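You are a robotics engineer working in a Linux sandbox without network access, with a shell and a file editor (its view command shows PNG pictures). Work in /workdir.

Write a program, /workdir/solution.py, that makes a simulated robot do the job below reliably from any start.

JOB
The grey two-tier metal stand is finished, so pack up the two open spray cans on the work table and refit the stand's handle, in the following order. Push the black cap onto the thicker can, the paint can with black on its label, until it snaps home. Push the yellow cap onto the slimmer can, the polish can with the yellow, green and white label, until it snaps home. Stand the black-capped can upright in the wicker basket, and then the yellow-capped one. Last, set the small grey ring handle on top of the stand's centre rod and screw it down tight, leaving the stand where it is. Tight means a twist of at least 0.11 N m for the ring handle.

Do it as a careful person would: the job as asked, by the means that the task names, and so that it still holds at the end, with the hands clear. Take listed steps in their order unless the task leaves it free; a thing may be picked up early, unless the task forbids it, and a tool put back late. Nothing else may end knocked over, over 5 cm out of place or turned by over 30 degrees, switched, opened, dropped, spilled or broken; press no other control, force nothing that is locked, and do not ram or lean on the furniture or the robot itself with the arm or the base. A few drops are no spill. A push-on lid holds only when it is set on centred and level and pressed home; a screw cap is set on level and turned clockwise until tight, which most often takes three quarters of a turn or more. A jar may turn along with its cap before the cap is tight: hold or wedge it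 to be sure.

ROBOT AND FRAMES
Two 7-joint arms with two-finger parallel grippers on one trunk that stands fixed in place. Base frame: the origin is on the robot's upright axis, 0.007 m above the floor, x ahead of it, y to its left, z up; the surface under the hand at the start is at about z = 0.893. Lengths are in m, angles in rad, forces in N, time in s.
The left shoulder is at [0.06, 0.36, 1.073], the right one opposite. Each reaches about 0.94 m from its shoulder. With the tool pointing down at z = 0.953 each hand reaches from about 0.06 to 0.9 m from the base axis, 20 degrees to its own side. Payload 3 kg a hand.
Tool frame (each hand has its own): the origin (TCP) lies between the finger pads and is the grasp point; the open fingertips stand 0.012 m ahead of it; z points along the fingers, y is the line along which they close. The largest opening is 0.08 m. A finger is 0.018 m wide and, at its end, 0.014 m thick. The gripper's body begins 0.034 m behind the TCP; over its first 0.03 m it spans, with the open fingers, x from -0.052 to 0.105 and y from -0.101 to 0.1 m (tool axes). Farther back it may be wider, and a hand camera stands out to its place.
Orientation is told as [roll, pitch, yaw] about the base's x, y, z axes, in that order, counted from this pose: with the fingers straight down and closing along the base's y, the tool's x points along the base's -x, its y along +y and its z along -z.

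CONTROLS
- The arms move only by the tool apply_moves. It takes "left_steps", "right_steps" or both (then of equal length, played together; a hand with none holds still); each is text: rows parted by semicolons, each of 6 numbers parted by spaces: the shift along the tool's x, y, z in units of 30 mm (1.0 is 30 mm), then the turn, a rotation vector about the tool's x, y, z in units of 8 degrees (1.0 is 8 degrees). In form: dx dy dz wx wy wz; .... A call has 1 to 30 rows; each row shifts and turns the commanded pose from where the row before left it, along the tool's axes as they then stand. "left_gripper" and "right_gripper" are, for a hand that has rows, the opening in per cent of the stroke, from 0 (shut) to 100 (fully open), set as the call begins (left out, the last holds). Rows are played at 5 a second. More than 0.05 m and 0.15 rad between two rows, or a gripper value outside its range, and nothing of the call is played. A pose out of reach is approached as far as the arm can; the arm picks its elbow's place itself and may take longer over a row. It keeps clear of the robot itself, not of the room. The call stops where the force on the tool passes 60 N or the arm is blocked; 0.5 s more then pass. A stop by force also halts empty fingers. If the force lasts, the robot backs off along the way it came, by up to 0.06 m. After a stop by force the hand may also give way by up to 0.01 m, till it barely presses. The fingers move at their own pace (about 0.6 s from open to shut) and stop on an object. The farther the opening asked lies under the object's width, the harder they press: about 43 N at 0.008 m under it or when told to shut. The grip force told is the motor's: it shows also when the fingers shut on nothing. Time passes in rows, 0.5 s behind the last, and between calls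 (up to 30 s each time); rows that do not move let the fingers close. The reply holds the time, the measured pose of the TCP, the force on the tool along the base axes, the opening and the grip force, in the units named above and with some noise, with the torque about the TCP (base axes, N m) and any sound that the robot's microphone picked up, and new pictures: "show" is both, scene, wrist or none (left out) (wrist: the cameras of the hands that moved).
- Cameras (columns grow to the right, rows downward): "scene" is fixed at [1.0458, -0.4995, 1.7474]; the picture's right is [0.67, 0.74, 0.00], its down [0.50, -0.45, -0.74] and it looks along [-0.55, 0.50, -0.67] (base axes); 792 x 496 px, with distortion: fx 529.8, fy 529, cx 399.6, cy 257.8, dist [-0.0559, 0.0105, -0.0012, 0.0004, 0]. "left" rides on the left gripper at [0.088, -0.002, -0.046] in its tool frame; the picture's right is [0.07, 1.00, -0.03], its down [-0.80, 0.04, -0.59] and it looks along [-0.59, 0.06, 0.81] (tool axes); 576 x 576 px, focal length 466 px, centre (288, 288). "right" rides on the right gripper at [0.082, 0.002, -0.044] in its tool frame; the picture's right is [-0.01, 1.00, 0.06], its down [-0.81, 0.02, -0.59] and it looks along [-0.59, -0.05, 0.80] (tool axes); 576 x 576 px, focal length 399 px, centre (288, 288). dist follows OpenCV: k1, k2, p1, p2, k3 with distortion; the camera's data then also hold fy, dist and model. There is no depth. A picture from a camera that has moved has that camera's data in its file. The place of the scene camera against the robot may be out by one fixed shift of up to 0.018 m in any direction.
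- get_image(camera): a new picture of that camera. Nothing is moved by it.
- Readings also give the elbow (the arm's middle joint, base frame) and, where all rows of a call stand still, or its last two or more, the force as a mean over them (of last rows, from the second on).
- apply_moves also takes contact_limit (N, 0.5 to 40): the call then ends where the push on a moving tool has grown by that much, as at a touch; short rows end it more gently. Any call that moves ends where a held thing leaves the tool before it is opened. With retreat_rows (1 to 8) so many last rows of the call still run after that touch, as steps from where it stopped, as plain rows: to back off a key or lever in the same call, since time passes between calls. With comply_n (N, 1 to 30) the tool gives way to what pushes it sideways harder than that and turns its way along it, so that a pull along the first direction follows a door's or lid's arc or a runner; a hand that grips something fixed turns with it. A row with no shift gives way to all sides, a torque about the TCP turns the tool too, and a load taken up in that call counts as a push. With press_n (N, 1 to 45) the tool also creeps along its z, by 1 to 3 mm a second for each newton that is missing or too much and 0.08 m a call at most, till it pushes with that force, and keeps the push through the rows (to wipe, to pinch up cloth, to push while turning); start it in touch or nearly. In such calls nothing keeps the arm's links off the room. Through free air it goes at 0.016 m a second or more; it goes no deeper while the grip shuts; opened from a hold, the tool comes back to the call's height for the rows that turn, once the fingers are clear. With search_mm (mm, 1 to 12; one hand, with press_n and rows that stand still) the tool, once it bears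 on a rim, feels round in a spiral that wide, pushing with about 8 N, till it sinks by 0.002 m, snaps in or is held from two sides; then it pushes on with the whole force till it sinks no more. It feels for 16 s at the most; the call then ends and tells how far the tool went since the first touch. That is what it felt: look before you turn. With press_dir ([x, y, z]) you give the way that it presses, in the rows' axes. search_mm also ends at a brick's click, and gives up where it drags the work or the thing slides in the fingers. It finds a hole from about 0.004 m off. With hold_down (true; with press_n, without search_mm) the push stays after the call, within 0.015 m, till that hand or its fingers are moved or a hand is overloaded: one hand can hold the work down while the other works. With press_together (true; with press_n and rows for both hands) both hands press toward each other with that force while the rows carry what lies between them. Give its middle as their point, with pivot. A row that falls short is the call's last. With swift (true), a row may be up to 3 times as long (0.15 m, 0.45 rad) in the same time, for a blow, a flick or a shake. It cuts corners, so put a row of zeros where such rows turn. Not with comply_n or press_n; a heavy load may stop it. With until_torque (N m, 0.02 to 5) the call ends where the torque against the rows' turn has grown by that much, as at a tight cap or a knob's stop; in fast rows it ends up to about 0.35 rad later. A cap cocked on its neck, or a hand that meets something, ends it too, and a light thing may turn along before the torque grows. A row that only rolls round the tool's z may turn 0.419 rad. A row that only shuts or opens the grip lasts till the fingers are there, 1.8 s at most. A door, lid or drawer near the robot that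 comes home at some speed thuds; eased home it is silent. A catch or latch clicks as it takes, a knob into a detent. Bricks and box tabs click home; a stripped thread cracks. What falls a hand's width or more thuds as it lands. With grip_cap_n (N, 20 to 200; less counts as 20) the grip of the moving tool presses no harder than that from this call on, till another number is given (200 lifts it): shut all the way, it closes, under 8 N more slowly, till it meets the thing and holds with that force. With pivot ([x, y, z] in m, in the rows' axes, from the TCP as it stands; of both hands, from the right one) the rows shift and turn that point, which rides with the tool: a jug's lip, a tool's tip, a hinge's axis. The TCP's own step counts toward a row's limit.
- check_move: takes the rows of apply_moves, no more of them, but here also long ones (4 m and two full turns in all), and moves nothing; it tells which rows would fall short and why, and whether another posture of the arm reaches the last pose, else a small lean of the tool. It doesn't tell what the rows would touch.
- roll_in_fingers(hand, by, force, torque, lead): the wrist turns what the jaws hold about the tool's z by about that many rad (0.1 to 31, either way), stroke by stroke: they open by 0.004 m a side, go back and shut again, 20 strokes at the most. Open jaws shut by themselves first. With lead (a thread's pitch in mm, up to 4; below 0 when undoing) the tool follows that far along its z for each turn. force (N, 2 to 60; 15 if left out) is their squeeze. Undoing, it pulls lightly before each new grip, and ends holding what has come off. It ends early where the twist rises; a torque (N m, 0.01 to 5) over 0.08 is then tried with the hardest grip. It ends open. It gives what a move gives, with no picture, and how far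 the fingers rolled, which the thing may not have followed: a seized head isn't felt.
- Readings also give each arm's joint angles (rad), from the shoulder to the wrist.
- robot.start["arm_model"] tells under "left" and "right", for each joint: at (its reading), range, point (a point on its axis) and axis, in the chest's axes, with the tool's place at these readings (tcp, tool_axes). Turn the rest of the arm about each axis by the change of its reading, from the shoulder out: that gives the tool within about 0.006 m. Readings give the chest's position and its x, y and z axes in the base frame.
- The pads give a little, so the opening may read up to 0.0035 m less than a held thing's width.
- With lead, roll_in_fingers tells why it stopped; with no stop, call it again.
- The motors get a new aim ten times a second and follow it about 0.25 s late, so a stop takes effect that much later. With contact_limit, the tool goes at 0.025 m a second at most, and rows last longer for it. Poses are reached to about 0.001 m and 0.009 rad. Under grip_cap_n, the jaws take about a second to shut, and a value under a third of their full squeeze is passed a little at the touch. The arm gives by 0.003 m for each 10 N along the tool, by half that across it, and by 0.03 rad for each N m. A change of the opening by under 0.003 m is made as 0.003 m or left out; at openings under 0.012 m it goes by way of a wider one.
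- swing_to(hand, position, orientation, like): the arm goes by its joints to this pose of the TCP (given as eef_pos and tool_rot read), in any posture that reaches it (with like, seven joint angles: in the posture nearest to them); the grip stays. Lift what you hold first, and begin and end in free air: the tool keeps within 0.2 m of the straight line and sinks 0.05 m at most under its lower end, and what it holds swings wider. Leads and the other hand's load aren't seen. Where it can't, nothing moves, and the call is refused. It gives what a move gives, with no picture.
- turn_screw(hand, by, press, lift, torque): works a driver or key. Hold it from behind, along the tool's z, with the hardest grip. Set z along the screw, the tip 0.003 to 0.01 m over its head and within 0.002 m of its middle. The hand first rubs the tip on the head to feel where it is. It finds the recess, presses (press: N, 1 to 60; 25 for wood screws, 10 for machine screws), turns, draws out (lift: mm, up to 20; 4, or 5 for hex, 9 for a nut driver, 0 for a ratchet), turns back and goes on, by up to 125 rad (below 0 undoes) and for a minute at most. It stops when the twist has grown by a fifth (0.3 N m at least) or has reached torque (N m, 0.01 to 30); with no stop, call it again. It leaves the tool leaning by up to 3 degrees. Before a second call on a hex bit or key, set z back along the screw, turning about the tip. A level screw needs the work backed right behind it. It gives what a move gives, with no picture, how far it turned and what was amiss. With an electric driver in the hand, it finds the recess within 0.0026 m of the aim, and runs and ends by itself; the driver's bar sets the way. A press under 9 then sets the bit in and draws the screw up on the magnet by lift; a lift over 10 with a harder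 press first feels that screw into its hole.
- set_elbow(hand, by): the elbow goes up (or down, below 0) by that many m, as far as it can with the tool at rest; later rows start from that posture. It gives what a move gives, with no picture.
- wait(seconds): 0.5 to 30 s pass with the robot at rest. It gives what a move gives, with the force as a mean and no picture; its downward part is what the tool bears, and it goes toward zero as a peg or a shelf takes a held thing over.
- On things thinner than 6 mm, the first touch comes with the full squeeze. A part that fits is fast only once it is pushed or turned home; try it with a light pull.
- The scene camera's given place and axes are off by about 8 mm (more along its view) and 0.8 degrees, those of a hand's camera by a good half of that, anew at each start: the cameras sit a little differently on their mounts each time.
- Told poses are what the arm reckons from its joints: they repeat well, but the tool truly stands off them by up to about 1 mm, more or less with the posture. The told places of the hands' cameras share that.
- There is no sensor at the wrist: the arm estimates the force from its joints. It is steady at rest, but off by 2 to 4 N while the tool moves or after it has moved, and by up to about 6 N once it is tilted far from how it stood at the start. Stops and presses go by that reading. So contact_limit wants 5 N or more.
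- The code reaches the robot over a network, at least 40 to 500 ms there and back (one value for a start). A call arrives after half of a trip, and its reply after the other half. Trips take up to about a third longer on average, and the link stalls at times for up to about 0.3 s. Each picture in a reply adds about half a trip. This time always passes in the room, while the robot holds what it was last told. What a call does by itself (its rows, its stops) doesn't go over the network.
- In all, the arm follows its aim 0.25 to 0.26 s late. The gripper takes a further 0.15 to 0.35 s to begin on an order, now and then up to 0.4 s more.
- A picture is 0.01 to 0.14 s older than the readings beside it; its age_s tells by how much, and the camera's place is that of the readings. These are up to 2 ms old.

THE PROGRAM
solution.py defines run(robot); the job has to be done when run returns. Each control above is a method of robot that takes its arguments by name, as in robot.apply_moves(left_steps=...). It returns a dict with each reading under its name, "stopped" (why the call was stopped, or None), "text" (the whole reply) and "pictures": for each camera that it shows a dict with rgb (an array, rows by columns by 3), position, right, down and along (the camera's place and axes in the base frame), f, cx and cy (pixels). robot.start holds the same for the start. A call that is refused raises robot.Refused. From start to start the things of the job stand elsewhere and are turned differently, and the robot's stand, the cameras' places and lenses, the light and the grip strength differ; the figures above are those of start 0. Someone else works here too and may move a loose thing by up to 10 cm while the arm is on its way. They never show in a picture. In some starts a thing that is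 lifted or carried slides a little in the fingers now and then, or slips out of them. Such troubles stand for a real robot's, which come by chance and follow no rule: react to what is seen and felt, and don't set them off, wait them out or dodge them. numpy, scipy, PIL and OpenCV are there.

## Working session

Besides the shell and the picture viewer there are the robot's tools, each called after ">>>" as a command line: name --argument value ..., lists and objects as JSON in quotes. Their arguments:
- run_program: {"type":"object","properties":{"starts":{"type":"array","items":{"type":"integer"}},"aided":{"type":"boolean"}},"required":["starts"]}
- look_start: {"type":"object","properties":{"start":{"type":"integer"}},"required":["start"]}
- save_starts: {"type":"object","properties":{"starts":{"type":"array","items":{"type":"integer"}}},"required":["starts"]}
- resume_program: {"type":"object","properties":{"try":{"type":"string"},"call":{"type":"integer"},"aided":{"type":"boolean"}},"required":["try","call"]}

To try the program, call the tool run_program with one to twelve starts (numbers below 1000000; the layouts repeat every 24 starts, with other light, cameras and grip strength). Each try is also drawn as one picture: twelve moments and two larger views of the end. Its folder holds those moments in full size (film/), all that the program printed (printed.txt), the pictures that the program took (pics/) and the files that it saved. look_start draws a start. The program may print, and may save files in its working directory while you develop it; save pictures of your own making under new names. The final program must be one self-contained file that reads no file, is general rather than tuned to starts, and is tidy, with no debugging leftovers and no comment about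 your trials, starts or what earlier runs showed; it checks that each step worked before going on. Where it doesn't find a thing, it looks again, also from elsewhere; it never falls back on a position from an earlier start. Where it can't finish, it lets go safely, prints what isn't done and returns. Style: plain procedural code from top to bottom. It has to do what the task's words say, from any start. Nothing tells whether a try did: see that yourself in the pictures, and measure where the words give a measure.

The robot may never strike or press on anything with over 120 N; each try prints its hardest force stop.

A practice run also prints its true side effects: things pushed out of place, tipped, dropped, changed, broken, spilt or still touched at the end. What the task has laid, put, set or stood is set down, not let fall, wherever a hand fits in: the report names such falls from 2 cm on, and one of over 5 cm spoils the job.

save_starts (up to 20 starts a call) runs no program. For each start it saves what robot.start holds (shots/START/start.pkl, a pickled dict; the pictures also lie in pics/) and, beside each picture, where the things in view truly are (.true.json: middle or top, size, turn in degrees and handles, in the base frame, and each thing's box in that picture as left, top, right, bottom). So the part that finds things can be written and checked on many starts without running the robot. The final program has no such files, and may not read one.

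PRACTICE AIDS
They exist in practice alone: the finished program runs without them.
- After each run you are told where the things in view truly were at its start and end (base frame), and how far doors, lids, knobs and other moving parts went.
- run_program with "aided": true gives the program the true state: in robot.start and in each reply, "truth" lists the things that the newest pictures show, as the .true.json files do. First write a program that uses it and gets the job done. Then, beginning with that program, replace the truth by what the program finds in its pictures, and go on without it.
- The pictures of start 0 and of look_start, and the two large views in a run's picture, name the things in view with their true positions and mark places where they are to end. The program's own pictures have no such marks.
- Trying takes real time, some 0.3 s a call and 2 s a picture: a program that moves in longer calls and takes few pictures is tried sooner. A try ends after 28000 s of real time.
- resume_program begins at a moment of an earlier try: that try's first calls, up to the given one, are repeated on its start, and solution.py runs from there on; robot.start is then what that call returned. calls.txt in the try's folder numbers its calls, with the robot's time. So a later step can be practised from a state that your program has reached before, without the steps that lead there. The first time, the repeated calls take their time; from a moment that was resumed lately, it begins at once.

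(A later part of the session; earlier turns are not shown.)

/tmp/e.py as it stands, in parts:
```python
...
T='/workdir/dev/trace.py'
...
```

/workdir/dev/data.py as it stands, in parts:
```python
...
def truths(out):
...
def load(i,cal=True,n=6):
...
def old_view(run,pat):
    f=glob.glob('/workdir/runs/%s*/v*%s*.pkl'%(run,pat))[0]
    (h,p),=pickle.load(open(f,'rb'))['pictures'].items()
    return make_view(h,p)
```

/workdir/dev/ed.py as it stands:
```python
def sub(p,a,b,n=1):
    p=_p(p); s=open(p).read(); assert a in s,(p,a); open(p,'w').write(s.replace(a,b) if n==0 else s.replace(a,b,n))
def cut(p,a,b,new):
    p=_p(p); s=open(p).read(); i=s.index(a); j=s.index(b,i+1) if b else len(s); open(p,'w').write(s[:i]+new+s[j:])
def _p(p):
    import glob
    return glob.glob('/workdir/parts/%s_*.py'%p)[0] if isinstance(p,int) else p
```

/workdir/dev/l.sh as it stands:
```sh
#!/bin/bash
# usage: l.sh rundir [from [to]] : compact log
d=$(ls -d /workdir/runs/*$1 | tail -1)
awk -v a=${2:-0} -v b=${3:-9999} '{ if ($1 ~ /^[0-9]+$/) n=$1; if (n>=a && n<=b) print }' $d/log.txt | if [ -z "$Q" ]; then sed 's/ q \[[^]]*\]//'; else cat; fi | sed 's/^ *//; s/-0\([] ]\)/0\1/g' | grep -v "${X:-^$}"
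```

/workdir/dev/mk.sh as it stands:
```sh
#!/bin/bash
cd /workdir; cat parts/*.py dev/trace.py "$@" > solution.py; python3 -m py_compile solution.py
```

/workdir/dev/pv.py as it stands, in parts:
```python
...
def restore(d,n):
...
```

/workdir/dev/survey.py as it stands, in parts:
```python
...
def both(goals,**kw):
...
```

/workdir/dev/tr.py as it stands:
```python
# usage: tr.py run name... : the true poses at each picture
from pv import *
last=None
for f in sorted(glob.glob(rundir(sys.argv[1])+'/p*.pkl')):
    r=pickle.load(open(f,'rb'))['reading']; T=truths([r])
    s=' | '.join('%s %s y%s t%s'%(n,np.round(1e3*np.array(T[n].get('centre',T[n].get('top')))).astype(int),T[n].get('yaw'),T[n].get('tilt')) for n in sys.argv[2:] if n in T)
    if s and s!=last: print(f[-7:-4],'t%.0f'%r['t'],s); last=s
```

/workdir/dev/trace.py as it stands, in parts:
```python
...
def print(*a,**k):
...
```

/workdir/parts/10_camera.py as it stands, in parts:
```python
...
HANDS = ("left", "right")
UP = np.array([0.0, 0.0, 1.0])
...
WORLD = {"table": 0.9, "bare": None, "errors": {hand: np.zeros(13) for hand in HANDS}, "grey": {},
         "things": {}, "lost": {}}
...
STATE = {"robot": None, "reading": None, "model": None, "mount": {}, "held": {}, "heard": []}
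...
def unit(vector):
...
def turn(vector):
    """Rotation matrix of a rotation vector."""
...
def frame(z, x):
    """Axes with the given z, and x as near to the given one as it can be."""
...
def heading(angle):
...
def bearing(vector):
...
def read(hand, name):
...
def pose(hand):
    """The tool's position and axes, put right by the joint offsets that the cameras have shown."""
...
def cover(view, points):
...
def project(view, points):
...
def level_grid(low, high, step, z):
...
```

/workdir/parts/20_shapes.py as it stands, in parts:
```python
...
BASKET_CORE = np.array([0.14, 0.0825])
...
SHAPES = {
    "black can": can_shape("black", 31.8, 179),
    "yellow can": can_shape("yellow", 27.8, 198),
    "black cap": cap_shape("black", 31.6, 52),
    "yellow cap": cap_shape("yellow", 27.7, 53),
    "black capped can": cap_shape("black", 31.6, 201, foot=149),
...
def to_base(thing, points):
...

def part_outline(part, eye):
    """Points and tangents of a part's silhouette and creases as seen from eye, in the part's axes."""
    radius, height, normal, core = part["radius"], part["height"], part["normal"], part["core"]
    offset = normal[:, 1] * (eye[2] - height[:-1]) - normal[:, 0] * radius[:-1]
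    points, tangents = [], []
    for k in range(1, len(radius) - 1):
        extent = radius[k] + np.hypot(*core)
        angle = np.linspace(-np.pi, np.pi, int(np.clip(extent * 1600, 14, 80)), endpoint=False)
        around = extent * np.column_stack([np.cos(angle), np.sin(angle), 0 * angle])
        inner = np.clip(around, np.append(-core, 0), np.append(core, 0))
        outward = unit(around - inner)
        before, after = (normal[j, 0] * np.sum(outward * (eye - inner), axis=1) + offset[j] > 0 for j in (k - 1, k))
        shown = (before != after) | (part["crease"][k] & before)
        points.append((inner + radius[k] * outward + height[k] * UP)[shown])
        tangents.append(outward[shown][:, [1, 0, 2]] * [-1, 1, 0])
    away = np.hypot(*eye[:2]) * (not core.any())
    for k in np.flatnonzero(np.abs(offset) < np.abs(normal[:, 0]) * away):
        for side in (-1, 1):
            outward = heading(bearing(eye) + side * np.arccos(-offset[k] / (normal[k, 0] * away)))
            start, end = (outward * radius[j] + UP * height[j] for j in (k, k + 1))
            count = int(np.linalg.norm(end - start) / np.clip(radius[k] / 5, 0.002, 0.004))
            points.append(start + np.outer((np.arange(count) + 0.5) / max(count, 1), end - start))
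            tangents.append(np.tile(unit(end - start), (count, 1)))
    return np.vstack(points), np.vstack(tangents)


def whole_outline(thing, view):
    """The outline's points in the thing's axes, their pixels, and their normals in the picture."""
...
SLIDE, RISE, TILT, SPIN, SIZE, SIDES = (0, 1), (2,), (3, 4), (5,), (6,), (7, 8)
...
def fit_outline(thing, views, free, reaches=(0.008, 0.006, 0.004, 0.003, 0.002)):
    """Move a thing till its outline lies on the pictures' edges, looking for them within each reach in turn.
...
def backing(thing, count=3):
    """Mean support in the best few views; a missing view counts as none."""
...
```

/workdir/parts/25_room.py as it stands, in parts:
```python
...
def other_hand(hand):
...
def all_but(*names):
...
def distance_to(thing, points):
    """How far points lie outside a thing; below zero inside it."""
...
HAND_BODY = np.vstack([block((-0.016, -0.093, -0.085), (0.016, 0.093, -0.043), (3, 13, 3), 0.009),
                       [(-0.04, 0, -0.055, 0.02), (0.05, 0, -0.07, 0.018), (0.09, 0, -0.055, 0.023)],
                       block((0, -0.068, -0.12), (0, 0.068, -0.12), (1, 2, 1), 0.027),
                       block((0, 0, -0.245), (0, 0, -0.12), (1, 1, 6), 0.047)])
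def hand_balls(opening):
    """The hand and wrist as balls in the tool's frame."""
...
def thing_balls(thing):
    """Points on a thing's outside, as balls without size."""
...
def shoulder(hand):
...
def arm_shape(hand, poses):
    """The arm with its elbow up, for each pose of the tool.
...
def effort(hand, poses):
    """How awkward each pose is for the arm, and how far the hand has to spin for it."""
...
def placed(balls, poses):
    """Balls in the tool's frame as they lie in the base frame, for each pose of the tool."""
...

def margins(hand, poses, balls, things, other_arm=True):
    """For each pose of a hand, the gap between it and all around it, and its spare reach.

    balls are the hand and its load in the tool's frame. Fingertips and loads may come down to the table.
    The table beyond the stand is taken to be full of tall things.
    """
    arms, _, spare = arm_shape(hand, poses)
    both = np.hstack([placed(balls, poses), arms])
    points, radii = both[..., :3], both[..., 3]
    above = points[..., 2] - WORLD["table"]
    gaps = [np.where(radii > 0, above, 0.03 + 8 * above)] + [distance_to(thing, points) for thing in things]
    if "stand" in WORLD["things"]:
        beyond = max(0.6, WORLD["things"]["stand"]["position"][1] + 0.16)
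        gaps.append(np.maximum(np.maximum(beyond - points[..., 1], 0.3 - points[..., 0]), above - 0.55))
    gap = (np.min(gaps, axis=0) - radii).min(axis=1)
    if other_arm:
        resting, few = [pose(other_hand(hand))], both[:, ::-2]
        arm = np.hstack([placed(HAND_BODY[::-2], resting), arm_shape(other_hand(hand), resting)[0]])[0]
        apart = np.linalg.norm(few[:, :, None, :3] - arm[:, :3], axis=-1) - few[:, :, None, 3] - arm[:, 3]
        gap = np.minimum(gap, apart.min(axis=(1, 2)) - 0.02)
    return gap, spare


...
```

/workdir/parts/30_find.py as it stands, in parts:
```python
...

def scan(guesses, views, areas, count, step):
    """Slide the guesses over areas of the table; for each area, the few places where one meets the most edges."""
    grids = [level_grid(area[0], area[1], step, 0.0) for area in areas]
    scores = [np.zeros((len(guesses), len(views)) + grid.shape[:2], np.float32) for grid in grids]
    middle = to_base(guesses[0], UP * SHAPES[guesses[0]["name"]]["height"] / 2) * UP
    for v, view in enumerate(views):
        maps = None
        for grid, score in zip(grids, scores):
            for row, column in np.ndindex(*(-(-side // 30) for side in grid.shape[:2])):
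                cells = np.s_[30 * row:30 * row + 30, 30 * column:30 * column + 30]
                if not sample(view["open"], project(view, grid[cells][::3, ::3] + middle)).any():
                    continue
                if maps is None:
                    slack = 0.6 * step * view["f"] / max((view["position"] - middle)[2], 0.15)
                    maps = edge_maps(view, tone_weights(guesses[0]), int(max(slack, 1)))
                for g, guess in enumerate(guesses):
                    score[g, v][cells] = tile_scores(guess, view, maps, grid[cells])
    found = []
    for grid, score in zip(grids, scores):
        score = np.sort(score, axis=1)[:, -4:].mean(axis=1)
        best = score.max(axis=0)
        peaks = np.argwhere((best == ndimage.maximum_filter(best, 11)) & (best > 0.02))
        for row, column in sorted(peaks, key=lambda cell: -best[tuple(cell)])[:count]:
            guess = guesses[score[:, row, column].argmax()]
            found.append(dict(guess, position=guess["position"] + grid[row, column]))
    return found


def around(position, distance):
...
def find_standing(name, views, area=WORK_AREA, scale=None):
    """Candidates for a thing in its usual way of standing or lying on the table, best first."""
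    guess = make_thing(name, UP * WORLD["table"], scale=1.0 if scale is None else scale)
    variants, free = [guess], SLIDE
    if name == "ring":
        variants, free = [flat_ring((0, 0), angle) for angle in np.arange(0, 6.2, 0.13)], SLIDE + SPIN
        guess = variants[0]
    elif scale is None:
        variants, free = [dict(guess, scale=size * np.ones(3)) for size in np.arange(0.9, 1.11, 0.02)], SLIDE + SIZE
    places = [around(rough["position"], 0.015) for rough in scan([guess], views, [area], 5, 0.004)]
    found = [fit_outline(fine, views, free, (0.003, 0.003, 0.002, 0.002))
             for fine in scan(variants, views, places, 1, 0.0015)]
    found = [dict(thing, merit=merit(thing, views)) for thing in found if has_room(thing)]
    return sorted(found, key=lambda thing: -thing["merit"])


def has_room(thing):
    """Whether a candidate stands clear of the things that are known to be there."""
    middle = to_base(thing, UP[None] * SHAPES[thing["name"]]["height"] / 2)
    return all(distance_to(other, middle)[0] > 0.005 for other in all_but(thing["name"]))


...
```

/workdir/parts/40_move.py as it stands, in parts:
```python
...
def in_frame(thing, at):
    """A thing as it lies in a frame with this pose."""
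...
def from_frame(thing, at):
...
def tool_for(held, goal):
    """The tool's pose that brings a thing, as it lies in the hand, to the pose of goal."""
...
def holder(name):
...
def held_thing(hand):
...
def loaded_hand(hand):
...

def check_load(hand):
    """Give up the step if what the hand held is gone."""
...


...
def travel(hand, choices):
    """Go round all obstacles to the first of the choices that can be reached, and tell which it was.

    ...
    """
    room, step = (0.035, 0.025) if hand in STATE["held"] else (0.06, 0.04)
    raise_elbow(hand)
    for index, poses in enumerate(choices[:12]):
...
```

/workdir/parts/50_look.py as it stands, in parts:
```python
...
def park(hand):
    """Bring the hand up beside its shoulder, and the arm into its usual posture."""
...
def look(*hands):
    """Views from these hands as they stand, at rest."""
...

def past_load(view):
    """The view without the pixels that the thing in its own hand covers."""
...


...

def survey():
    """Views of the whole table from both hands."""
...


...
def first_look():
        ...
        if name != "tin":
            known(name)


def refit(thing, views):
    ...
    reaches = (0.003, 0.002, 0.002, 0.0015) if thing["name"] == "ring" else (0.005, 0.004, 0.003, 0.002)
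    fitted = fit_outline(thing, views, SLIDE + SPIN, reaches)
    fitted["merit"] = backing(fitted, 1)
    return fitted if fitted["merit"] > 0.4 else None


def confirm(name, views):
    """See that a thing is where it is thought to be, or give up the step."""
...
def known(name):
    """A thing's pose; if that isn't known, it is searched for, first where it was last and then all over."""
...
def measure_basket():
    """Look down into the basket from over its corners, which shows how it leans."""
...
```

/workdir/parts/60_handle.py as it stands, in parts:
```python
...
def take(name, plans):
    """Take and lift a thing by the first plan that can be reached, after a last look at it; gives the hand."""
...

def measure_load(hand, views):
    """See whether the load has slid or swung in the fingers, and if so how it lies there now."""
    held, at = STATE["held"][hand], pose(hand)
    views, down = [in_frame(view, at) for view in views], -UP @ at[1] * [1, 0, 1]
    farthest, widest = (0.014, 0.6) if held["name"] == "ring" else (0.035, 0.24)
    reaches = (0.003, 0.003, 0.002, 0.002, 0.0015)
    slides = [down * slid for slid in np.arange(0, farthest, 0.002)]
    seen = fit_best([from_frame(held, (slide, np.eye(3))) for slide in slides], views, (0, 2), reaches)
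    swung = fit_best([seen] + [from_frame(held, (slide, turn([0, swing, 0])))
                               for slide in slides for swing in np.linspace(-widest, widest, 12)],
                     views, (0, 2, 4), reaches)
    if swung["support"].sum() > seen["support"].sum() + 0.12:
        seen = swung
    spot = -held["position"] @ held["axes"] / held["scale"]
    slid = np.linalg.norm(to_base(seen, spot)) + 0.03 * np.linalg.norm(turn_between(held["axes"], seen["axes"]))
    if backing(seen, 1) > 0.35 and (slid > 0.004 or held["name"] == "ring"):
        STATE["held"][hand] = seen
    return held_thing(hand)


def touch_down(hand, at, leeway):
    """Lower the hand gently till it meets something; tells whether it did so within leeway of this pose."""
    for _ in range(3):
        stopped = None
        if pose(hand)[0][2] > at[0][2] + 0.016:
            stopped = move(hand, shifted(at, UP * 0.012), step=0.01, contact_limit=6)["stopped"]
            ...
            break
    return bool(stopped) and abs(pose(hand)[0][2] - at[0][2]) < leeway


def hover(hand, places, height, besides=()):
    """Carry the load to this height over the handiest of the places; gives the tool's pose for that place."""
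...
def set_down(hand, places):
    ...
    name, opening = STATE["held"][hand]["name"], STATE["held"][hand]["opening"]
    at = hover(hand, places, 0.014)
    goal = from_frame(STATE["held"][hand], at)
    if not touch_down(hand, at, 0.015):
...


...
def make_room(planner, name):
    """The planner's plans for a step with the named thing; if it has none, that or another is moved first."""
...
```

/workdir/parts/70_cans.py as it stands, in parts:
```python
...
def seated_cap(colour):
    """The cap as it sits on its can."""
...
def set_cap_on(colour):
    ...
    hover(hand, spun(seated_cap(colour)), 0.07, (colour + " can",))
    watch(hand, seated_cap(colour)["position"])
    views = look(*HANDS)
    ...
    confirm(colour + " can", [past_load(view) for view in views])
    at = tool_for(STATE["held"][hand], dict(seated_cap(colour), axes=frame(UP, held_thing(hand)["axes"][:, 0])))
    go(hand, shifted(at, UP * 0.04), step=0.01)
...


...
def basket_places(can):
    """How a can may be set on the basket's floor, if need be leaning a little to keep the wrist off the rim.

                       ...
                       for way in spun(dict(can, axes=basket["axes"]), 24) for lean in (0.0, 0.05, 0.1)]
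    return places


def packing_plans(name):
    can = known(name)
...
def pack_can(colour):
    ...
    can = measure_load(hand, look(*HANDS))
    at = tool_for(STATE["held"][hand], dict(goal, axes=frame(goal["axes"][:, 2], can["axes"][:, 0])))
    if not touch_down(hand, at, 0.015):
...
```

View /workdir/tmp/a.png

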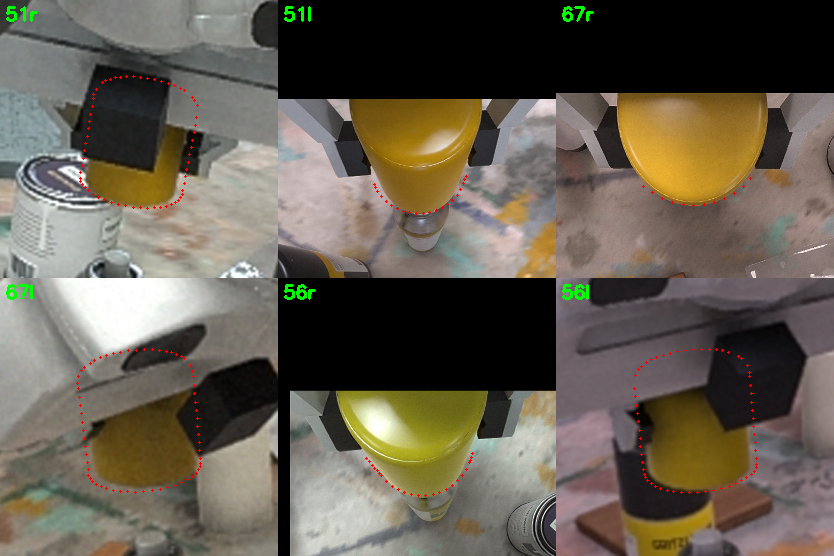

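```bash
cd /workdir/dev && cat > slides.py <<'EOF'
from pv import *
for d in sorted(sum([glob.glob('/workdir/runs/%s*'%a) for a in sys.argv[1:]],[])):
    seen=set(); out=[]
    for f in sorted(glob.glob(d+'/p*.pkl')):
        p=pickle.load(open(f,'rb')); WORLD.update(p['world']); STATE.update(p['state'],reading=p['reading']); T=truths([p['reading']])
        for h in STATE['held']:
            th=held_thing(h); n=th['name'].replace('capped ','')
            if n in T and (n,h) not in seen:
                seen.add((n,h)); c=to_base(th,np.array([0.0065,0,0]) if n=='ring' else UP*SHAPES[n]['height']/2)
                out.append('%s %s %s t%s'%(f[-7:-4],n,np.round(1e3*(T[n]['centre']-c)).astype(int),T[n]['tilt']))
    print(d[-11:],*out,sep=' | ')
EOF
python3 slides.py 024 026; cd ..; X='go<travel\|look<\|let_go<\|park\|check_load\|set_fingers' dev/l.sh 026_start48 60 160 | grep -A22 -m1 -B4 PRINT | cut -c1-150
```

```text
024_start38 | 020 black cap [-1 -1  0] t0
024_start44
024_start47 | 020 black cap [0 0 1] t1 | 050 yellow cap [0 0 1] t0 | 096 black can [ 2 -2  0] t5 | 132 yellow can [0 0 2] t7 | 156 ring [ 1 -1  1] t50 | 163 ring [-2 -4 -4] t49
/024_start6 | 020 black cap [ 1 -2  0] t1 | 055 yellow cap [0 0 1] t0 | 103 black can [ 0 -1  0] t3 | 138 yellow can [1 0 0] t4 | 177 ring [ 0 -3  0] t50 | 184 ring [-3 -4 -3] t50
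026_start48 | 039 black cap [ 0  0 -1] t1 | 070 yellow cap [ 0  0 -2] t0 | 116 black can [-1 -1 -1] t1
026_start49 | 021 black cap [ 1  0 -1] t0 | 051 yellow cap [0 0 0] t0
026_start50 | 037 black cap [ 0 -1  2] t1 | 067 yellow cap [-1 -1  3] t0
026_start51 | 023 black cap [ 1 -2  0] t0 | 056 yellow cap [ 2 -1  1] t0
026_start52 | 040 black cap [ 1  1 -2] t0 | 070 yellow cap [ 1  2 -1] t0 | 132 black can [ 1  0 -2] t3
026_start53 | 020 black cap [0 0 0] t0 | 042 yellow cap [ 0 -1  0] t0 | 087 black can [-1  1 -1] t7 | 124 yellow can [-13  -5 -60] t4
remember: black capped can [499 -312 904] m-1.00 s1.021 err[1.3 0.4 -97.3] tilt 0.5/1 
remember: black capped can [499 -312 904] m-1.00 s1.021 err[1.7 0.5 -97.3] tilt 0.4/1 
124 t287 rise<pack_can<persist r [570 -269 1190] [1 72 34] F [-2 0 -4] Tz0.16 w80.0
backing: black capped can 0.21 
PRINT Trying again, since the black capped can is not where it should be.
125 t288 rise<look_round<known r [569 -268 1196] [1 72 34] F [-1 -1 -4] Tz0.08 w80.0
131 t300 raise_elbow<travel<point_camera r [351 -215 1287] [2 -3 -49] F [0 1 0] Tz0.14 w80.0 right hand out of reach, approached as far as the arm can
135 t305 raise_elbow<travel<point_camera r [400 -329 1273] [-5 5 7] F [0 0 0] Tz0.18 w80.0 right hand out of reach, approached as far as the arm can: 
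remember: black capped can [518 -300 894] m0.67 s1.021 err[2.4 2.2 -6.1] tilt 0.0/0 
139 t311 raise_elbow<travel<point_camera r [400 -466 1340] [2 1 41] F [-1 0 0] Tz0.25 w80.0 right hand out of reach, approached as far as the arm can:
remember: basket [587 -273 895] m1.00 s0.921 err[-0.9 -0.8 2.1] tilt 0.5/0 
take black capped can r c2.6 t-80
remember: black capped can [515 -301 894] m0.66 s1.021 err[-1.2 0.5 -6.1] tilt 0.0/0 
155 t339 go<take<take r [572 -255 1045] [-1 80 38] F [-1 1 -4] Tz0.12 w80.0
156 t343 take<take<pack_can r [519 -298 1033] [-1 80 39] F [0 -1 -3] Tz-0.04 w80.0
158 t346 go<take<take r [520 -299 1047] [-1 80 39] F [-1 0 -5] Tz0.11 w66.6
```

```bash
cd /workdir; dev/l.sh 026_start48 116 124 | sed 's/<pack_can.* r / /' | cut -c1-150; cd dev; python3 tr.py 026_start48 'black can' basket | sed -n '/^116/,/^136/p'; cd ..; echo;  X='go<travel\|park\|check_load\|raise_e\|look<mea' dev/l.sh 026_start53 80 140 | sed 's/<pack_can.* r / /' | cut -c1-150;  cd dev; python3 tr.py 026_start53 'black can' 'yellow can' basket | tail -9
```

```text
116 t270 look [504 -310 1142] [3 80 36] F [-1 1 -5] Tz0.10 w66.2
measure_load: [-132.4 0.0 49.0] sup [0.21 0.77] | black capped can [482 -322 1004] m-1.00 s1.021 err[-5.5 -3.3 1.2] tilt 7.4/1 
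117 t276 touch_down [505 -310 1055] [1 72 34] F [-1 0 -5] Tz0.11 w66.2
118 t278 touch_down [505 -310 1045] [1 72 34] F [0 1 -3] Tz0.18 w66.2 STOP 8 (right hand): touch
119 t279 check_load<touch_down [505 -310 1045] [1 72 34] F [0 1 -3] Tz0.20 w66.2
remember: black capped can [499 -312 904] m-1.00 s1.021 err[1.3 0.4 -97.3] tilt 0.5/1 
120 t280 set_fingers<let_go [505 -310 1045] [1 72 34] F [-1 1 -3] Tz0.22 w80.0
121 t282 let_go [520 -300 1051] [1 72 34] F [-2 -1 -3] Tz0.06 w80.0
122 t283 let_go [568 -269 1069] [1 72 34] F [-2 -1 -4] Tz0.17 w80.0
remember: black capped can [499 -312 904] m-1.00 s1.021 err[1.7 0.5 -97.3] tilt 0.4/1 
123 t284 look [568 -269 1069] [1 72 34] F [-2 -1 -4] Tz0.15 w80.0
124 t287 rise [570 -269 1190] [1 72 34] F [-2 0 -4] Tz0.16 w80.0
backing: black capped can 0.21 
PRINT Trying again, since the black capped can is not where it should be.
116 t270 black can [ 498 -313 1093] y55.0 t1 | basket [ 588 -272  953] y-177.0 t0
123 t284 black can [ 516 -302  991] y55.0 t0 | basket [ 588 -272  953] y-177.0 t0
138 t309 black can [ 516 -302  991] y55.0 t0
142 t318 black can [ 516 -302  991] y55.0 t0 | basket [ 588 -272  953] y-177.0 t0
163 t354 black can [ 501 -313 1101] y49.0 t1 | basket [ 588 -272  953] y-177.0 t0

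80 t209 set_fingers<take<take r [667 33 1022] [1 74 148] F [1 1 -1] Tz0.09 w61.2
81 t211 go<take<take r [668 33 1036] [0 74 147] F [0 0 -4] Tz0.05 w61.2
87 t232 look [713 -461 1141] [-6 68 -92] F [-1 0 -3] Tz0.24 w61.0
measure_load: [-122.3 0.0 41.1] sup 0 | black capped can [708 -468 1012] m-1.00 s0.935 err[0.6 -1.0 1.1] tilt 6.1/7 
88 t237 touch_down [716 -460 1053] [-6 68 -92] F [-2 1 -3] Tz-0.16 w61.0
89 t240 touch_down [716 -460 1042] [-6 68 -92] F [-2 1 -2] Tz-0.01 w61.0 STOP 8 (right hand): touch
remember: black capped can [712 -468 913] m-1.00 s0.935 err[4.3 -0.2 -98.0] tilt 6.0/7 
91 t242 set_fingers<let_go [716 -460 1042] [-6 68 -92] F [-2 2 1] Tz-0.10 w80.0
92 t244 let_go [718 -479 1049] [-6 68 -92] F [-1 2 1] Tz-0.07 w80.0
93 t246 let_go [722 -534 1071] [-6 68 -92] F [-1 2 1] Tz-0.06 w80.0
remember: black capped can [712 -468 913] m-1.00 s0.935 err[4.5 -0.4 -98.0] tilt 6.0/7 
94 t246 look [722 -534 1071] [-6 68 -92] F [-1 2 1] Tz-0.08 w80.0
95 t248 rise [722 -535 1136] [-6 68 -92] F [-1 1 0] Tz-0.03 w80.0
backing: black capped can 0.47 
remember: black capped can [710 -467 913] m0.47 s0.935 err[5.0 -8.6 4.0] tilt 6.0/7 
remember: basket [717 -554 914] m1.00 s0.987 err[0.3 -0.3 0.7] tilt 7.6/7 
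take yellow capped can r c2.3 t-74 r c2.5 t-74
113 t287 look<take<take r [756 54 1080] [0 74 157] F [2 -2 1] Tz0.37 w80.0
remember: yellow capped can [837 20 893] m0.97 s1.035 err[-0.1 0.3 -0.1] tilt 0.0/0 
114 t288 go<take<take r [770 49 1075] [-1 74 156] F [1 0 0] Tz0.07 w80.0
115 t292 take<take [832 22 1054] [-1 74 156] F [1 -1 1] Tz0.24 w80.0
116 t293 set_fingers<take<take r [832 22 1054] [0 74 156] F [2 -1 1] Tz0.20 w59.2
117 t295 go<take<take r [832 22 1068] [0 74 156] F [2 -1 -4] Tz0.24 w59.2
124 t320 look [754 -592 1192] [21 69 -126] F [0 0 -3] Tz0.15 w60.0
measure_load: [-153.3 0.0 49.9] sup 0 | yellow capped can [762 -611 1032] m-1.00 s1.035 err[13.3 4.8 59.8] tilt 8.0/4 
125 t325 touch_down [756 -592 1146] [19 69 -127] F [0 0 0] Tz0.14 w60.0 STOP 6 (right hand): touch
127 t327 touch_down [756 -592 1146] [20 69 -127] F [-2 1 2] Tz0.14 w60.0 STOP 2 (right hand): touch
129 t330 touch_down [756 -592 1145] [21 69 -127] F [0 2 3] Tz0.03 w60.0 STOP 2 (right hand): touch
131 t334 rise [756 -593 1244] [20 70 -127] F [-1 0 -4] Tz0.12 w60.0
PRINT Trying again, since the yellow capped can did not come to stand on the basket's floor.
route: NO (10.7s)
route: NO (10.9s)
route:  (4.3s)
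135 t373 touch_down<set_down<put_aside r [673 -233 1068] [0 74 100] F [0 -2 3] Tz0.27 w59.0
136 t377 touch_down<set_down<put_aside r [672 -232 1047] [-1 74 99] F [1 -1 -2] Tz0.17 w59.0 STOP 13 (right hand): touch
remember: yellow capped can [673 -236 886] m-1.00 s1.035 err[-74.1 364.5 -85.6] tilt 0.6/4 
138 t380 set_fingers<let_go<set_down r [672 -233 1047] [0 73 100] F [1 0 -2] Tz0.16 w80.0
139 t381 let_go<set_down<put_aside r [669 -214 1052] [1 73 101] F [2 -1 -1] Tz0.03 w80.0
140 t383 let_go<set_down<put_aside r [659 -158 1069] [1 73 101] F [2 -2 0] Tz0.10 w80.0
remember: yellow capped can [674 -240 893] m-1.00 s1.035 err[-73.3 362.0 -78.1] tilt 0.0/4 
077 t202 black can [673  30 977] y-156.0 t0 | yellow can [837  20 996] y167.0 t0
087 t232 black can [ 710 -459 1094] y-25.0 t7 | yellow can [837  20 996] y167.0 t0 | basket [ 720 -548  976] y94.0 t6
094 t246 black can [ 707 -450  992] y-24.0 t7 | yellow can [837  20 996] y167.0 t0 | basket [ 716 -546  977] y94.0 t7
113 t287 black can [ 707 -450  992] y-24.0 t7 | yellow can [837  20 996] y167.0 t0
124 t320 black can [ 707 -450  992] y-24.0 t7 | yellow can [ 747 -602 1074] y-134.0 t4 | basket [ 716 -546  977] y94.0 t7
141 t384 black can [ 604 -442  989] y15.0 t38 | yellow can [ 720 -365 1003] y135.0 t43 | basket [ 732 -507  974] y127.0 t6
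148 t402 black can [ 604 -442  989] y15.0 t38 | yellow can [ 720 -365 1003] y135.0 t43
154 t410 black can [ 604 -442  989] y15.0 t38 | yellow can [ 720 -365 1003] y135.0 t43 | basket [ 732 -507  974] y127.0 t6
158 t416 black can [ 604 -442  989] y15.0 t38 | yellow can [ 720 -365 1003] y135.0 t43
```

```bash
cd /workdir/dev && python3 pc.py 0.19 4 026_start48 116 026_start52 132 026_start53 87 124 024_start47 96:l 132:l 024_start6 103:l 138:l
```

```text
(no output)
```

View /workdir/tmp/a.png

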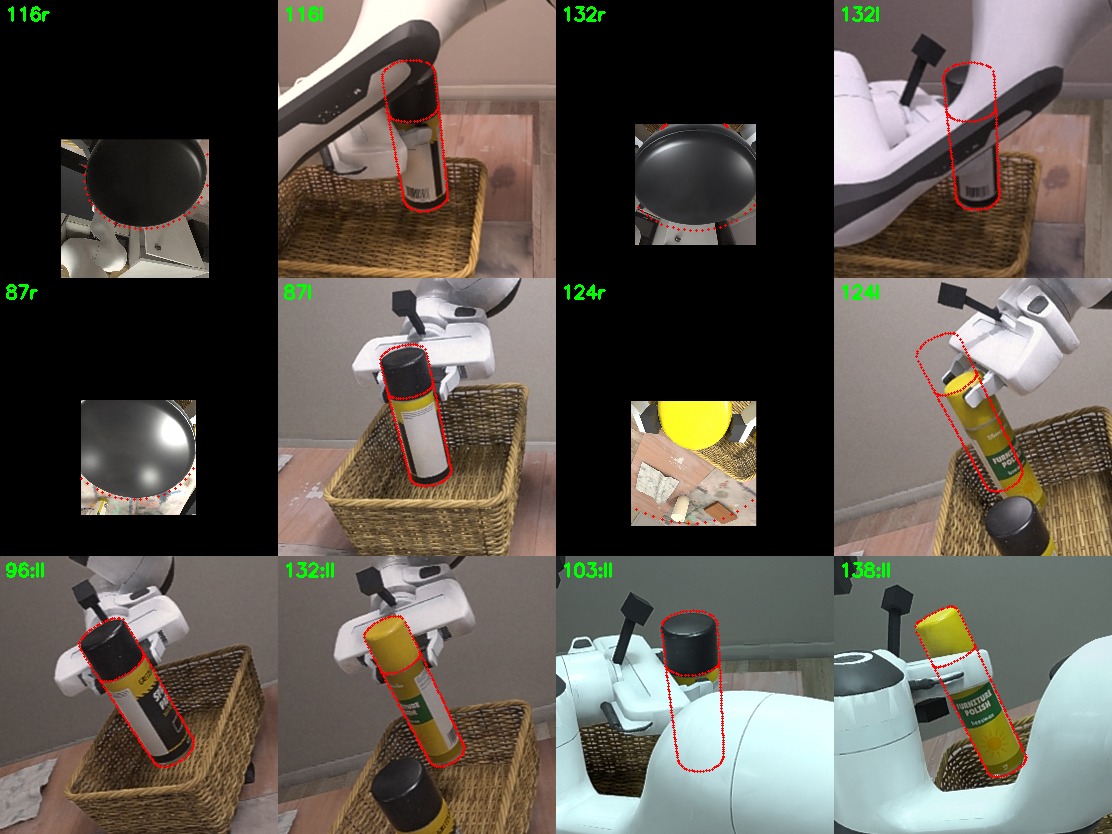

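```bash
cd /workdir/dev && cat > /tmp/e.py <<'EOF'
from ed import *
sub(25,'''def margins(hand''','''def arm_balls(hand):
    """A hand and its arm as they stand, as balls in the base frame."""
    at = [pose(hand)]
    return np.hstack([placed(hand_balls(read(hand, "width")), at), arm_shape(hand, at)[0]])[0]


def margins(hand''')
sub(25,'''        resting, few = [pose(other_hand(hand))], both[:, ::-2]
        arm = np.hstack([placed(HAND_BODY[::-2], resting), arm_shape(other_hand(hand), resting)[0]])[0]
''','''        few, arm = both[:, ::-2], arm_balls(other_hand(hand))[::-2]
''')
sub(40,'''    room, step = (0.035, 0.025) if hand in STATE["held"] else (0.06, 0.04)
''','''    room, step = (max(0.035, slack(hand)), 0.03) if hand in STATE["held"] else (0.06, 0.04)
''')
sub(40,'''def check_load(''','''def slack(hand):
    """How far the hand's load could slide down and still be held."""
    return thing_balls(held_thing(hand))[:, 2].max() - pose(hand)[0][2] if hand in STATE["held"] else 0.0


def check_load(''')
cut(50,'def past_load(','def survey(','''def unhidden(view, thing):
    """The view without the pixels where its own hand's load or the other arm hides a thing."""
    view = dict(view, open=view["open"].copy())
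    if view["hand"] in STATE["held"] and view["hand"] != holder(thing["name"]):
        load = held_thing(view["hand"])
        points = whole_outline(load, view)[0]
        cover(view, to_base(load, points + 0.002 * unit(points - points.mean(axis=0))))
    for *middle, radius in arm_balls(other_hand(view["hand"])):
        away, depth = np.linalg.norm(middle - view["position"]), (middle - view["position"]) @ view["axes"][:, 2]
        if away < np.linalg.norm(middle_of(thing) - view["position"]) and depth > 0.5 * away:
            centre = project(view, np.array(middle)).astype(int).tolist()
            cv2.circle(view["open"], centre, int(view["f"] * (radius + 0.003) / depth), 0.0, -1)
    return view


def hidden_share(hand, eye, targets):
    """The share of these points that the other arm or a thing hides from eye."""
    lines = eye + (targets - eye) * np.linspace(0.1, 1 - 0.05 / np.linalg.norm(targets[0] - eye), 25)[:, None, None]
    balls = arm_balls(other_hand(hand))
    gaps = [distance_to(thing, lines) for thing in all_but()]
    gaps.append((np.linalg.norm(lines[:, :, None] - balls[:, :3], axis=-1) - balls[:, 3]).min(axis=2))
    return np.mean(np.min(gaps, axis=(0, 1)) < 0.005)


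def point_camera(hand, target, eyes, tall=0.0):
    """Bring the camera to the handiest of these places from which it sees a target of this height."""
    rolls, targets = np.arange(0.1, 6.3, np.pi / 6), target + np.outer(np.linspace(-0.5, 0.5, 7), UP * tall)
    poses = [tool_for(STATE["mount"][hand], {"position": eye, "axes": frame(target - eye, heading(roll))})
             for eye in eyes for roll in rolls]
    gaps, spares = margins(hand, poses, loaded_hand(hand), all_but())
    costs = np.repeat([3 * hidden_share(hand, eye, targets) + 2 * np.linalg.norm(eye - target) for eye in eyes], 12)
    costs += effort(hand, poses) + [np.linalg.norm(at[0] - pose(hand)[0]) for at in poses]
    travel(hand, [[poses[k]] for k in np.argsort(costs) if gaps[k] > 0.04 and spares[k] > 0.005])


def watch(hand, target, tall, distances, slopes):
    """Bring the camera of the other hand to where it sees target from the side; gives both hands' views."""
    towards = bearing(shoulder(other_hand(hand)) - target)
    point_camera(other_hand(hand), target, [target + away * unit(heading(towards + angle) + slope * UP)
                                            for angle in (-0.7, -0.35, 0.0, 0.35, 0.7)
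                                            for away in distances for slope in slopes], tall)
    return look(*HANDS)


''')
sub(50,'''    fitted = fit_outline(thing, views, SLIDE + SPIN, reaches)
''','''    fitted = fit_outline(thing, [unhidden(view, thing) for view in views], SLIDE + SPIN, reaches)
''')
sub(20,'''def part_outline(''','''def middle_of(thing):
    return to_base(thing, UP * SHAPES[thing["name"]]["height"] / 2)


def part_outline(''')
sub(30,'''middle = to_base(guesses[0], UP * SHAPES[guesses[0]["name"]]["height"] / 2) * UP''','middle = middle_of(guesses[0]) * UP')
sub(30,'''    middle = to_base(thing, UP[None] * SHAPES[thing["name"]]["height"] / 2)
    return all(distance_to(other, middle)[0] > 0.005''','''    return all(distance_to(other, middle_of(thing)) > 0.005''')
sub(30,'''    grids = [level_grid(area[0], area[1], step, 0.0) for area in areas]
''','''    grids = [level_grid(area[0], area[1], step, 0.0) for area in areas]
    grids = [grid + floor_rise(grid)[..., None] * UP for grid in grids]
''')
sub(30,'''def scan(''','''def floor_rise(points):
    """How far the basket's floor lies above the table at these points; zero outside the basket."""
    basket = WORLD["things"].get("basket")
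    if not basket:
        return 0 * points[..., 0]
    floor, normal = to_base(basket, UP * 0.008), basket["axes"][:, 2]
    offsets = (points - floor) * [1, 1, 0]
    inside = np.all(np.abs(offsets @ basket["axes"] / basket["scale"])[..., :2] < BASKET_CORE + 0.02, axis=-1)
    return inside * np.maximum(floor[2] - offsets @ normal / normal[2] - WORLD["table"], 0.004)


def scan(''')
sub(30,'''    places = [around(rough["position"], 0.015) for rough in scan([guess], views, [area], 5, 0.004)]
''','''    guesses = [guess]
    if "capped" in name and "basket" in WORLD["things"]:
        guesses = variants = [guess, dict(guess, axes=WORLD["things"]["basket"]["axes"])]
    places = [around(rough["position"], 0.015) for rough in scan(guesses, views, [area], 5, 0.004)]
''')
cut(60,'def measure_load(','def touch_down(','''def measure_load(hand, views):
    """See whether the load has slid or swung in the fingers; it is taken not to have unless that shows plainly."""
    held, at = STATE["held"][hand], pose(hand)
    views, down = [in_frame(unhidden(view, held_thing(hand)), at) for view in views], -UP @ at[1] * [1, 0, 1]
    reaches, widest = (0.003, 0.003, 0.002, 0.002), 0.6 if held["name"] == "ring" else 0.2
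    stayed = fit_outline(held, views, SLIDE + RISE, reaches[1:])
    moved = fit_best([from_frame(stayed, (down * slid, turn([0, swing, 0])))
                      for slid in np.arange(0, max(slack(hand), 0.01), 0.003)
                      for swing in sorted(np.linspace(-widest, widest, 15), key=abs)],
                     views, SLIDE + RISE + (4,), reaches)
    if backing(moved, 1) > 0.5 and moved["support"].sum() > stayed["support"].sum() + 0.15:
        STATE["held"][hand] = dict(moved, position=moved["position"] * [1, 0, 1])
    elif held["name"] == "ring" and backing(stayed, 1) > 0.4:
        STATE["held"][hand] = dict(stayed, position=stayed["position"] * [1, 0, 1])
    return held_thing(hand)


''')
sub(60,'''    """Lower the hand gently till it meets something; tells whether it did so within leeway of this pose."""''',
'''    """Lower the hand gently till it meets something; tells whether it did so within leeway of this pose.

    With a load it may also stop higher up, as far as that can have slid down in the fingers.
    """''')
sub(60,'''and abs(pose(hand)[0][2] - at[0][2]) < leeway''','''and -leeway < pose(hand)[0][2] - at[0][2] < max(leeway, slack(hand))''')
sub(60,'''    at = hover(hand, places, 0.014)
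''','''    at = hover(hand, places, 0.02)
''')
cut(70,'''    watch(hand, seated_cap''','''    at = tool_for(STATE["held"][hand], dict(seated''','''    views = watch(hand, seated_cap(colour)["position"], 0.2, (0.3, 0.38, 0.46, 0.56), (0.3, 0.6))
    measure_load(hand, [view for view in views if view["hand"] != hand])
    confirm(colour + " can", views)
''')
cut(70,'''    known(name)
    park("left")''','''    at = tool_for(STATE["held"][hand], dict(goal''','''    if floor_rise(known(name)["position"]):
        return
    park("left")
    measure_basket()
    take(name, make_room(lambda: packing_plans(name), name))
    at = hover(hand, basket_places(STATE["held"][hand]), 0.1)
    goal = from_frame(STATE["held"][hand], at)
    can = measure_load(hand, watch(hand, middle_of(held_thing(hand)), 0.2, (0.42, 0.5, 0.58, 0.66), (0.4, 0.7))[:1])
''')
sub(70,'''    return places


def packing''','''    return [place for place in places if place["axes"][2, 2] > np.cos(0.16)]


def packing''')
EOF
PYTHONPATH=. python3 /tmp/e.py && cat > t_load.py <<'EOF'
from pv import *
_fo=fit_best
def fit_best(*a):
    r=_fo(*a); global M; M=r; return r
for d in sorted(sum([glob.glob('/workdir/runs/%s*'%a) for a in sys.argv[1:]],[])):
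    seen=set(); out=[]
    for f in sorted(glob.glob(d+'/p*.pkl')):
        p=pickle.load(open(f,'rb'))
        if not p['state']['held']: continue
        V=restore(d,int(f[-7:-4])); T=truths([p['reading']])
        for h in STATE['held']:
            n=STATE['held'][h]['name'].replace('capped ','')
            if n in T and ((n,h) not in seen or n=='ring'):
                seen.add((n,h)); h0=STATE['held'][h]; t=time.time()
                vs=[v for k,v in V.items() if k!=h or n=='ring']
                st=fit_outline(h0,[in_frame(unhidden(v,held_thing(h)),pose(h)) for v in vs],SLIDE+RISE,(0.003,0.002,0.002))
                th=measure_load(h,vs); c=to_base(th,np.array([0.0065,0,0]) if n=='ring' else UP*SHAPES[n]['height']/2)
                print(d[-11:],f[-7:-4],n,'stay',st['support'].round(2),'mov',M['support'].round(2),'USED'*(h0 is not STATE['held'][h]),np.round(1e3*(T[n]['centre']-c)).astype(int),'t%.0f/%s %.1fs'%(np.degrees(np.arccos(-th['axes'][2,0] if n=='ring' else th['axes'][2,2])),T[n]['tilt'],time.time()-t))
EOF
python3 t_load.py 024 026
```

```text
Traceback (most recent call last):
  File "/workdir/dev/t_load.py", line 18, in <module>
    print(d[-11:],f[-7:-4],n,'stay',st['support'].round(2),'mov',M['support'].round(2),'USED'*(h0 is not STATE['held'][h]),np.round(1e3*(T[n]['centre']-c)).astype(int),'t%.0f/%s %.1fs'%(np.degrees(np.arccos(-th['axes'][2,0] if n=='ring' else th['axes'][2,2])),T[n]['tilt'],time.time()-t))
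                                                                 ^
NameError: name 'M' is not defined
```

```bash
cd /workdir/dev && sed -i 's/^for d in sorted/import data; data.fit_best=fit_best\nfor d in sorted/' t_load.py && python3 t_load.py 024 026 | sed 's/0.._start//'
```

```text
38 020 black cap stay [1.] mov [1.]  [-1 -1  0] t0/0 0.1s
47 020 black cap stay [0.91] mov [0.94]  [0 0 1] t0/1 0.2s
47 050 yellow cap stay [0.81] mov [0.81]  [0 0 1] t0/0 0.2s
47 096 black can stay [0.66] mov [0.8]  [ 2 -2  0] t6/5 0.6s
47 132 yellow can stay [0.62] mov [0.81] USED [ 0 19  6] t7/7 0.6s
47 156 ring stay [0.77] mov [0.76] USED [ 1 -2 -1] t50/50 1.6s
47 163 ring stay [0.31 0.59] mov [0.7  0.59] USED [1 1 1] t50/49 0.7s
47 169 ring stay [0.35 0.43] mov [0.35 0.42] USED [-1 -1  2] t2/1 0.7s
47 173 ring stay [0.48 0.51] mov [0.48 0.5 ] USED [-1 -1  1] t0/0 0.6s
/6 020 black cap stay [0.87] mov [0.9]  [ 1 -2  0] t0/1 0.1s
/6 055 yellow cap stay [0.74] mov [0.76]  [0 0 1] t0/0 0.2s
/6 103 black can stay [0.04] mov [0.18]  [ 0 -1  0] t3/3 0.6s
/6 138 yellow can stay [0.41] mov [0.71] USED [-2 -5 -1] t6/4 0.6s
/6 177 ring stay [0.71] mov [0.69] USED [ 0 -4 -2] t50/50 1.7s
/6 184 ring stay [0.29 0.69] mov [0.57 0.44] USED [-5 -5 -3] t49/50 0.7s
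/6 190 ring stay [0.35 0.36] mov [0.4  0.43]  [-1 -1 -2] t2/1 0.7s
48 039 black cap stay [0.98] mov [0.98]  [ 0  0 -1] t0/1 0.2s
48 070 yellow cap stay [0.9] mov [0.98]  [ 0  0 -2] t0/0 0.2s
48 116 black can stay [0.84] mov [0.81]  [-1 -1 -1] t0/1 0.5s
49 021 black cap stay [0.93] mov [0.96]  [ 1  0 -1] t0/0 0.2s
49 051 yellow cap stay [0.79] mov [0.79]  [0 0 0] t0/0 0.2s
50 037 black cap stay [0.86] mov [0.84]  [ 0 -1  2] t0/1 0.2s
50 067 yellow cap stay [0.54] mov [0.82] USED [ 0 -1  0] t0/0 0.1s
51 023 black cap stay [0.93] mov [0.96]  [ 1 -2  0] t0/0 0.1s
51 056 yellow cap stay [0.68] mov [0.76]  [ 2 -1  1] t0/0 0.2s
52 040 black cap stay [0.94] mov [0.94]  [ 1  1 -2] t0/0 0.2s
52 070 yellow cap stay [0.63] mov [0.61]  [ 1  2 -1] t0/0 0.2s
52 132 black can stay [0.7] mov [0.83]  [ 1  0 -2] t3/3 0.5s
53 020 black cap stay [0.9] mov [0.92]  [0 0 0] t0/0 0.2s
53 042 yellow cap stay [0.87] mov [0.95]  [ 0 -1  0] t0/0 0.1s
53 087 black can stay [0.54] mov [0.77] USED [-1  9  6] t5/7 0.6s
53 124 yellow can stay [0.16] mov [0.29]  [-13  -5 -60] t8/4 0.7s
```

```bash
cd /workdir/dev && cat > /tmp/e.py <<'EOF'
from ed import *
cut(60,'def measure_load(','def touch_down(','''def measure_load(hand, views):
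    """See whether the load has slid or swung in the fingers; it is taken not to have unless that shows plainly."""
    held, at = STATE["held"][hand], pose(hand)
    views, down = [in_frame(unhidden(view, held_thing(hand)), at) for view in views], unit(-UP @ at[1] * [1, 0, 1])
    ring = held["name"] == "ring"
    reaches, widest = ((0.003, 0.003, 0.002, 0.002), 0.6) if ring else ((0.007, 0.005, 0.004, 0.004), 0.24)
    stayed = fit_outline(held, views, SLIDE + RISE, reaches)
    moved = fit_best([from_frame(stayed if ring else held, (down * slid, turn([0, swing, 0])))
                      for slid in np.arange(0, max(slack(hand), 0.01), 0.003)
                      for swing in sorted(np.linspace(-widest, widest, 15), key=abs)],
                     views, SLIDE + RISE + (4,), reaches)
    plain = backing(moved, 1) > 0.45 and moved["support"].sum() > stayed["support"].sum() + 0.15
    if ring and (plain or backing(stayed, 1) > 0.4):
        seen = moved if plain else stayed
        STATE["held"][hand] = dict(seen, position=seen["position"] * [1, 0, 1])
    elif plain:
        swung = from_frame(held, (np.zeros(3), moved["axes"] @ held["axes"].T))
        ways = np.column_stack([down, views[0]["position"] - middle_of(moved)])
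        slid = np.linalg.lstsq(ways, moved["position"] - swung["position"], rcond=None)[0][0]
        STATE["held"][hand] = dict(swung, position=swung["position"] + max(slid, 0) * down)
    return held_thing(hand)


''')
sub('t_load.py','(0.003,0.002,0.002))',"(0.003,0.003,0.002,0.002) if n=='ring' else (0.007,0.005,0.004,0.004))")
EOF
PYTHONPATH=. python3 /tmp/e.py; python3 t_load.py 024 026 | sed 's/0.._start//' | grep 'can\|cap.*USED'
```

```text
47 096 black can stay [0.68] mov [0.82]  [ 2 -2  0] t6/5 0.7s
47 132 yellow can stay [0.72] mov [0.84]  [0 0 2] t7/7 0.7s
/6 103 black can stay [0.04] mov [0.19]  [ 0 -1  0] t3/3 0.6s
/6 138 yellow can stay [0.55] mov [0.81] USED [ 0 -3  1] t6/4 0.6s
48 116 black can stay [0.87] mov [0.86]  [-1 -1 -1] t0/1 0.6s
52 132 black can stay [0.76] mov [0.73]  [ 1  0 -2] t3/3 0.5s
53 087 black can stay [0.87] mov [0.9]  [-1  1 -1] t6/7 0.7s
53 124 yellow can stay [0.15] mov [0.57] USED [-16   2  -2] t9/4 0.9s
```

```bash
cd /workdir && dev/mk.sh && cat > dev/s.sh <<'EOF'
#!/bin/bash
# one-paragraph summary of each try of a run
for d in /workdir/runs/$1*; do echo "== ${d##*/}: $(grep -E '^ +take |PRINT|NO|heard|left the tool|thread_holds|Error|cpu|STOP.*torque' $d/log.txt | sed -E 's/^ +take (.)[a-z]* ?(capped )?([a-z]*) ([lr] c[0-9.]+ t-?[0-9]+).*/\1\2\3 \4/; s/^ *([0-9]+) t[0-9]+ ([a-z_]+).*(heard: .*|left the tool)/\1 \2 \3/; s/^ *([0-9]+) .*STOP ([0-9]+).*torque.*/T\2/; s/PRINT Trying again, since/!/; s/^ +//; s/in_reach: NO.*/nr/; s/heard: //' | uniq -c | sed -E 's/^ *1 //; s/^ +//' | paste -sd'|' | cut -c1-${2:-700})"; done
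EOF
chmod +x dev/s.sh
```

```text
(no output)
```

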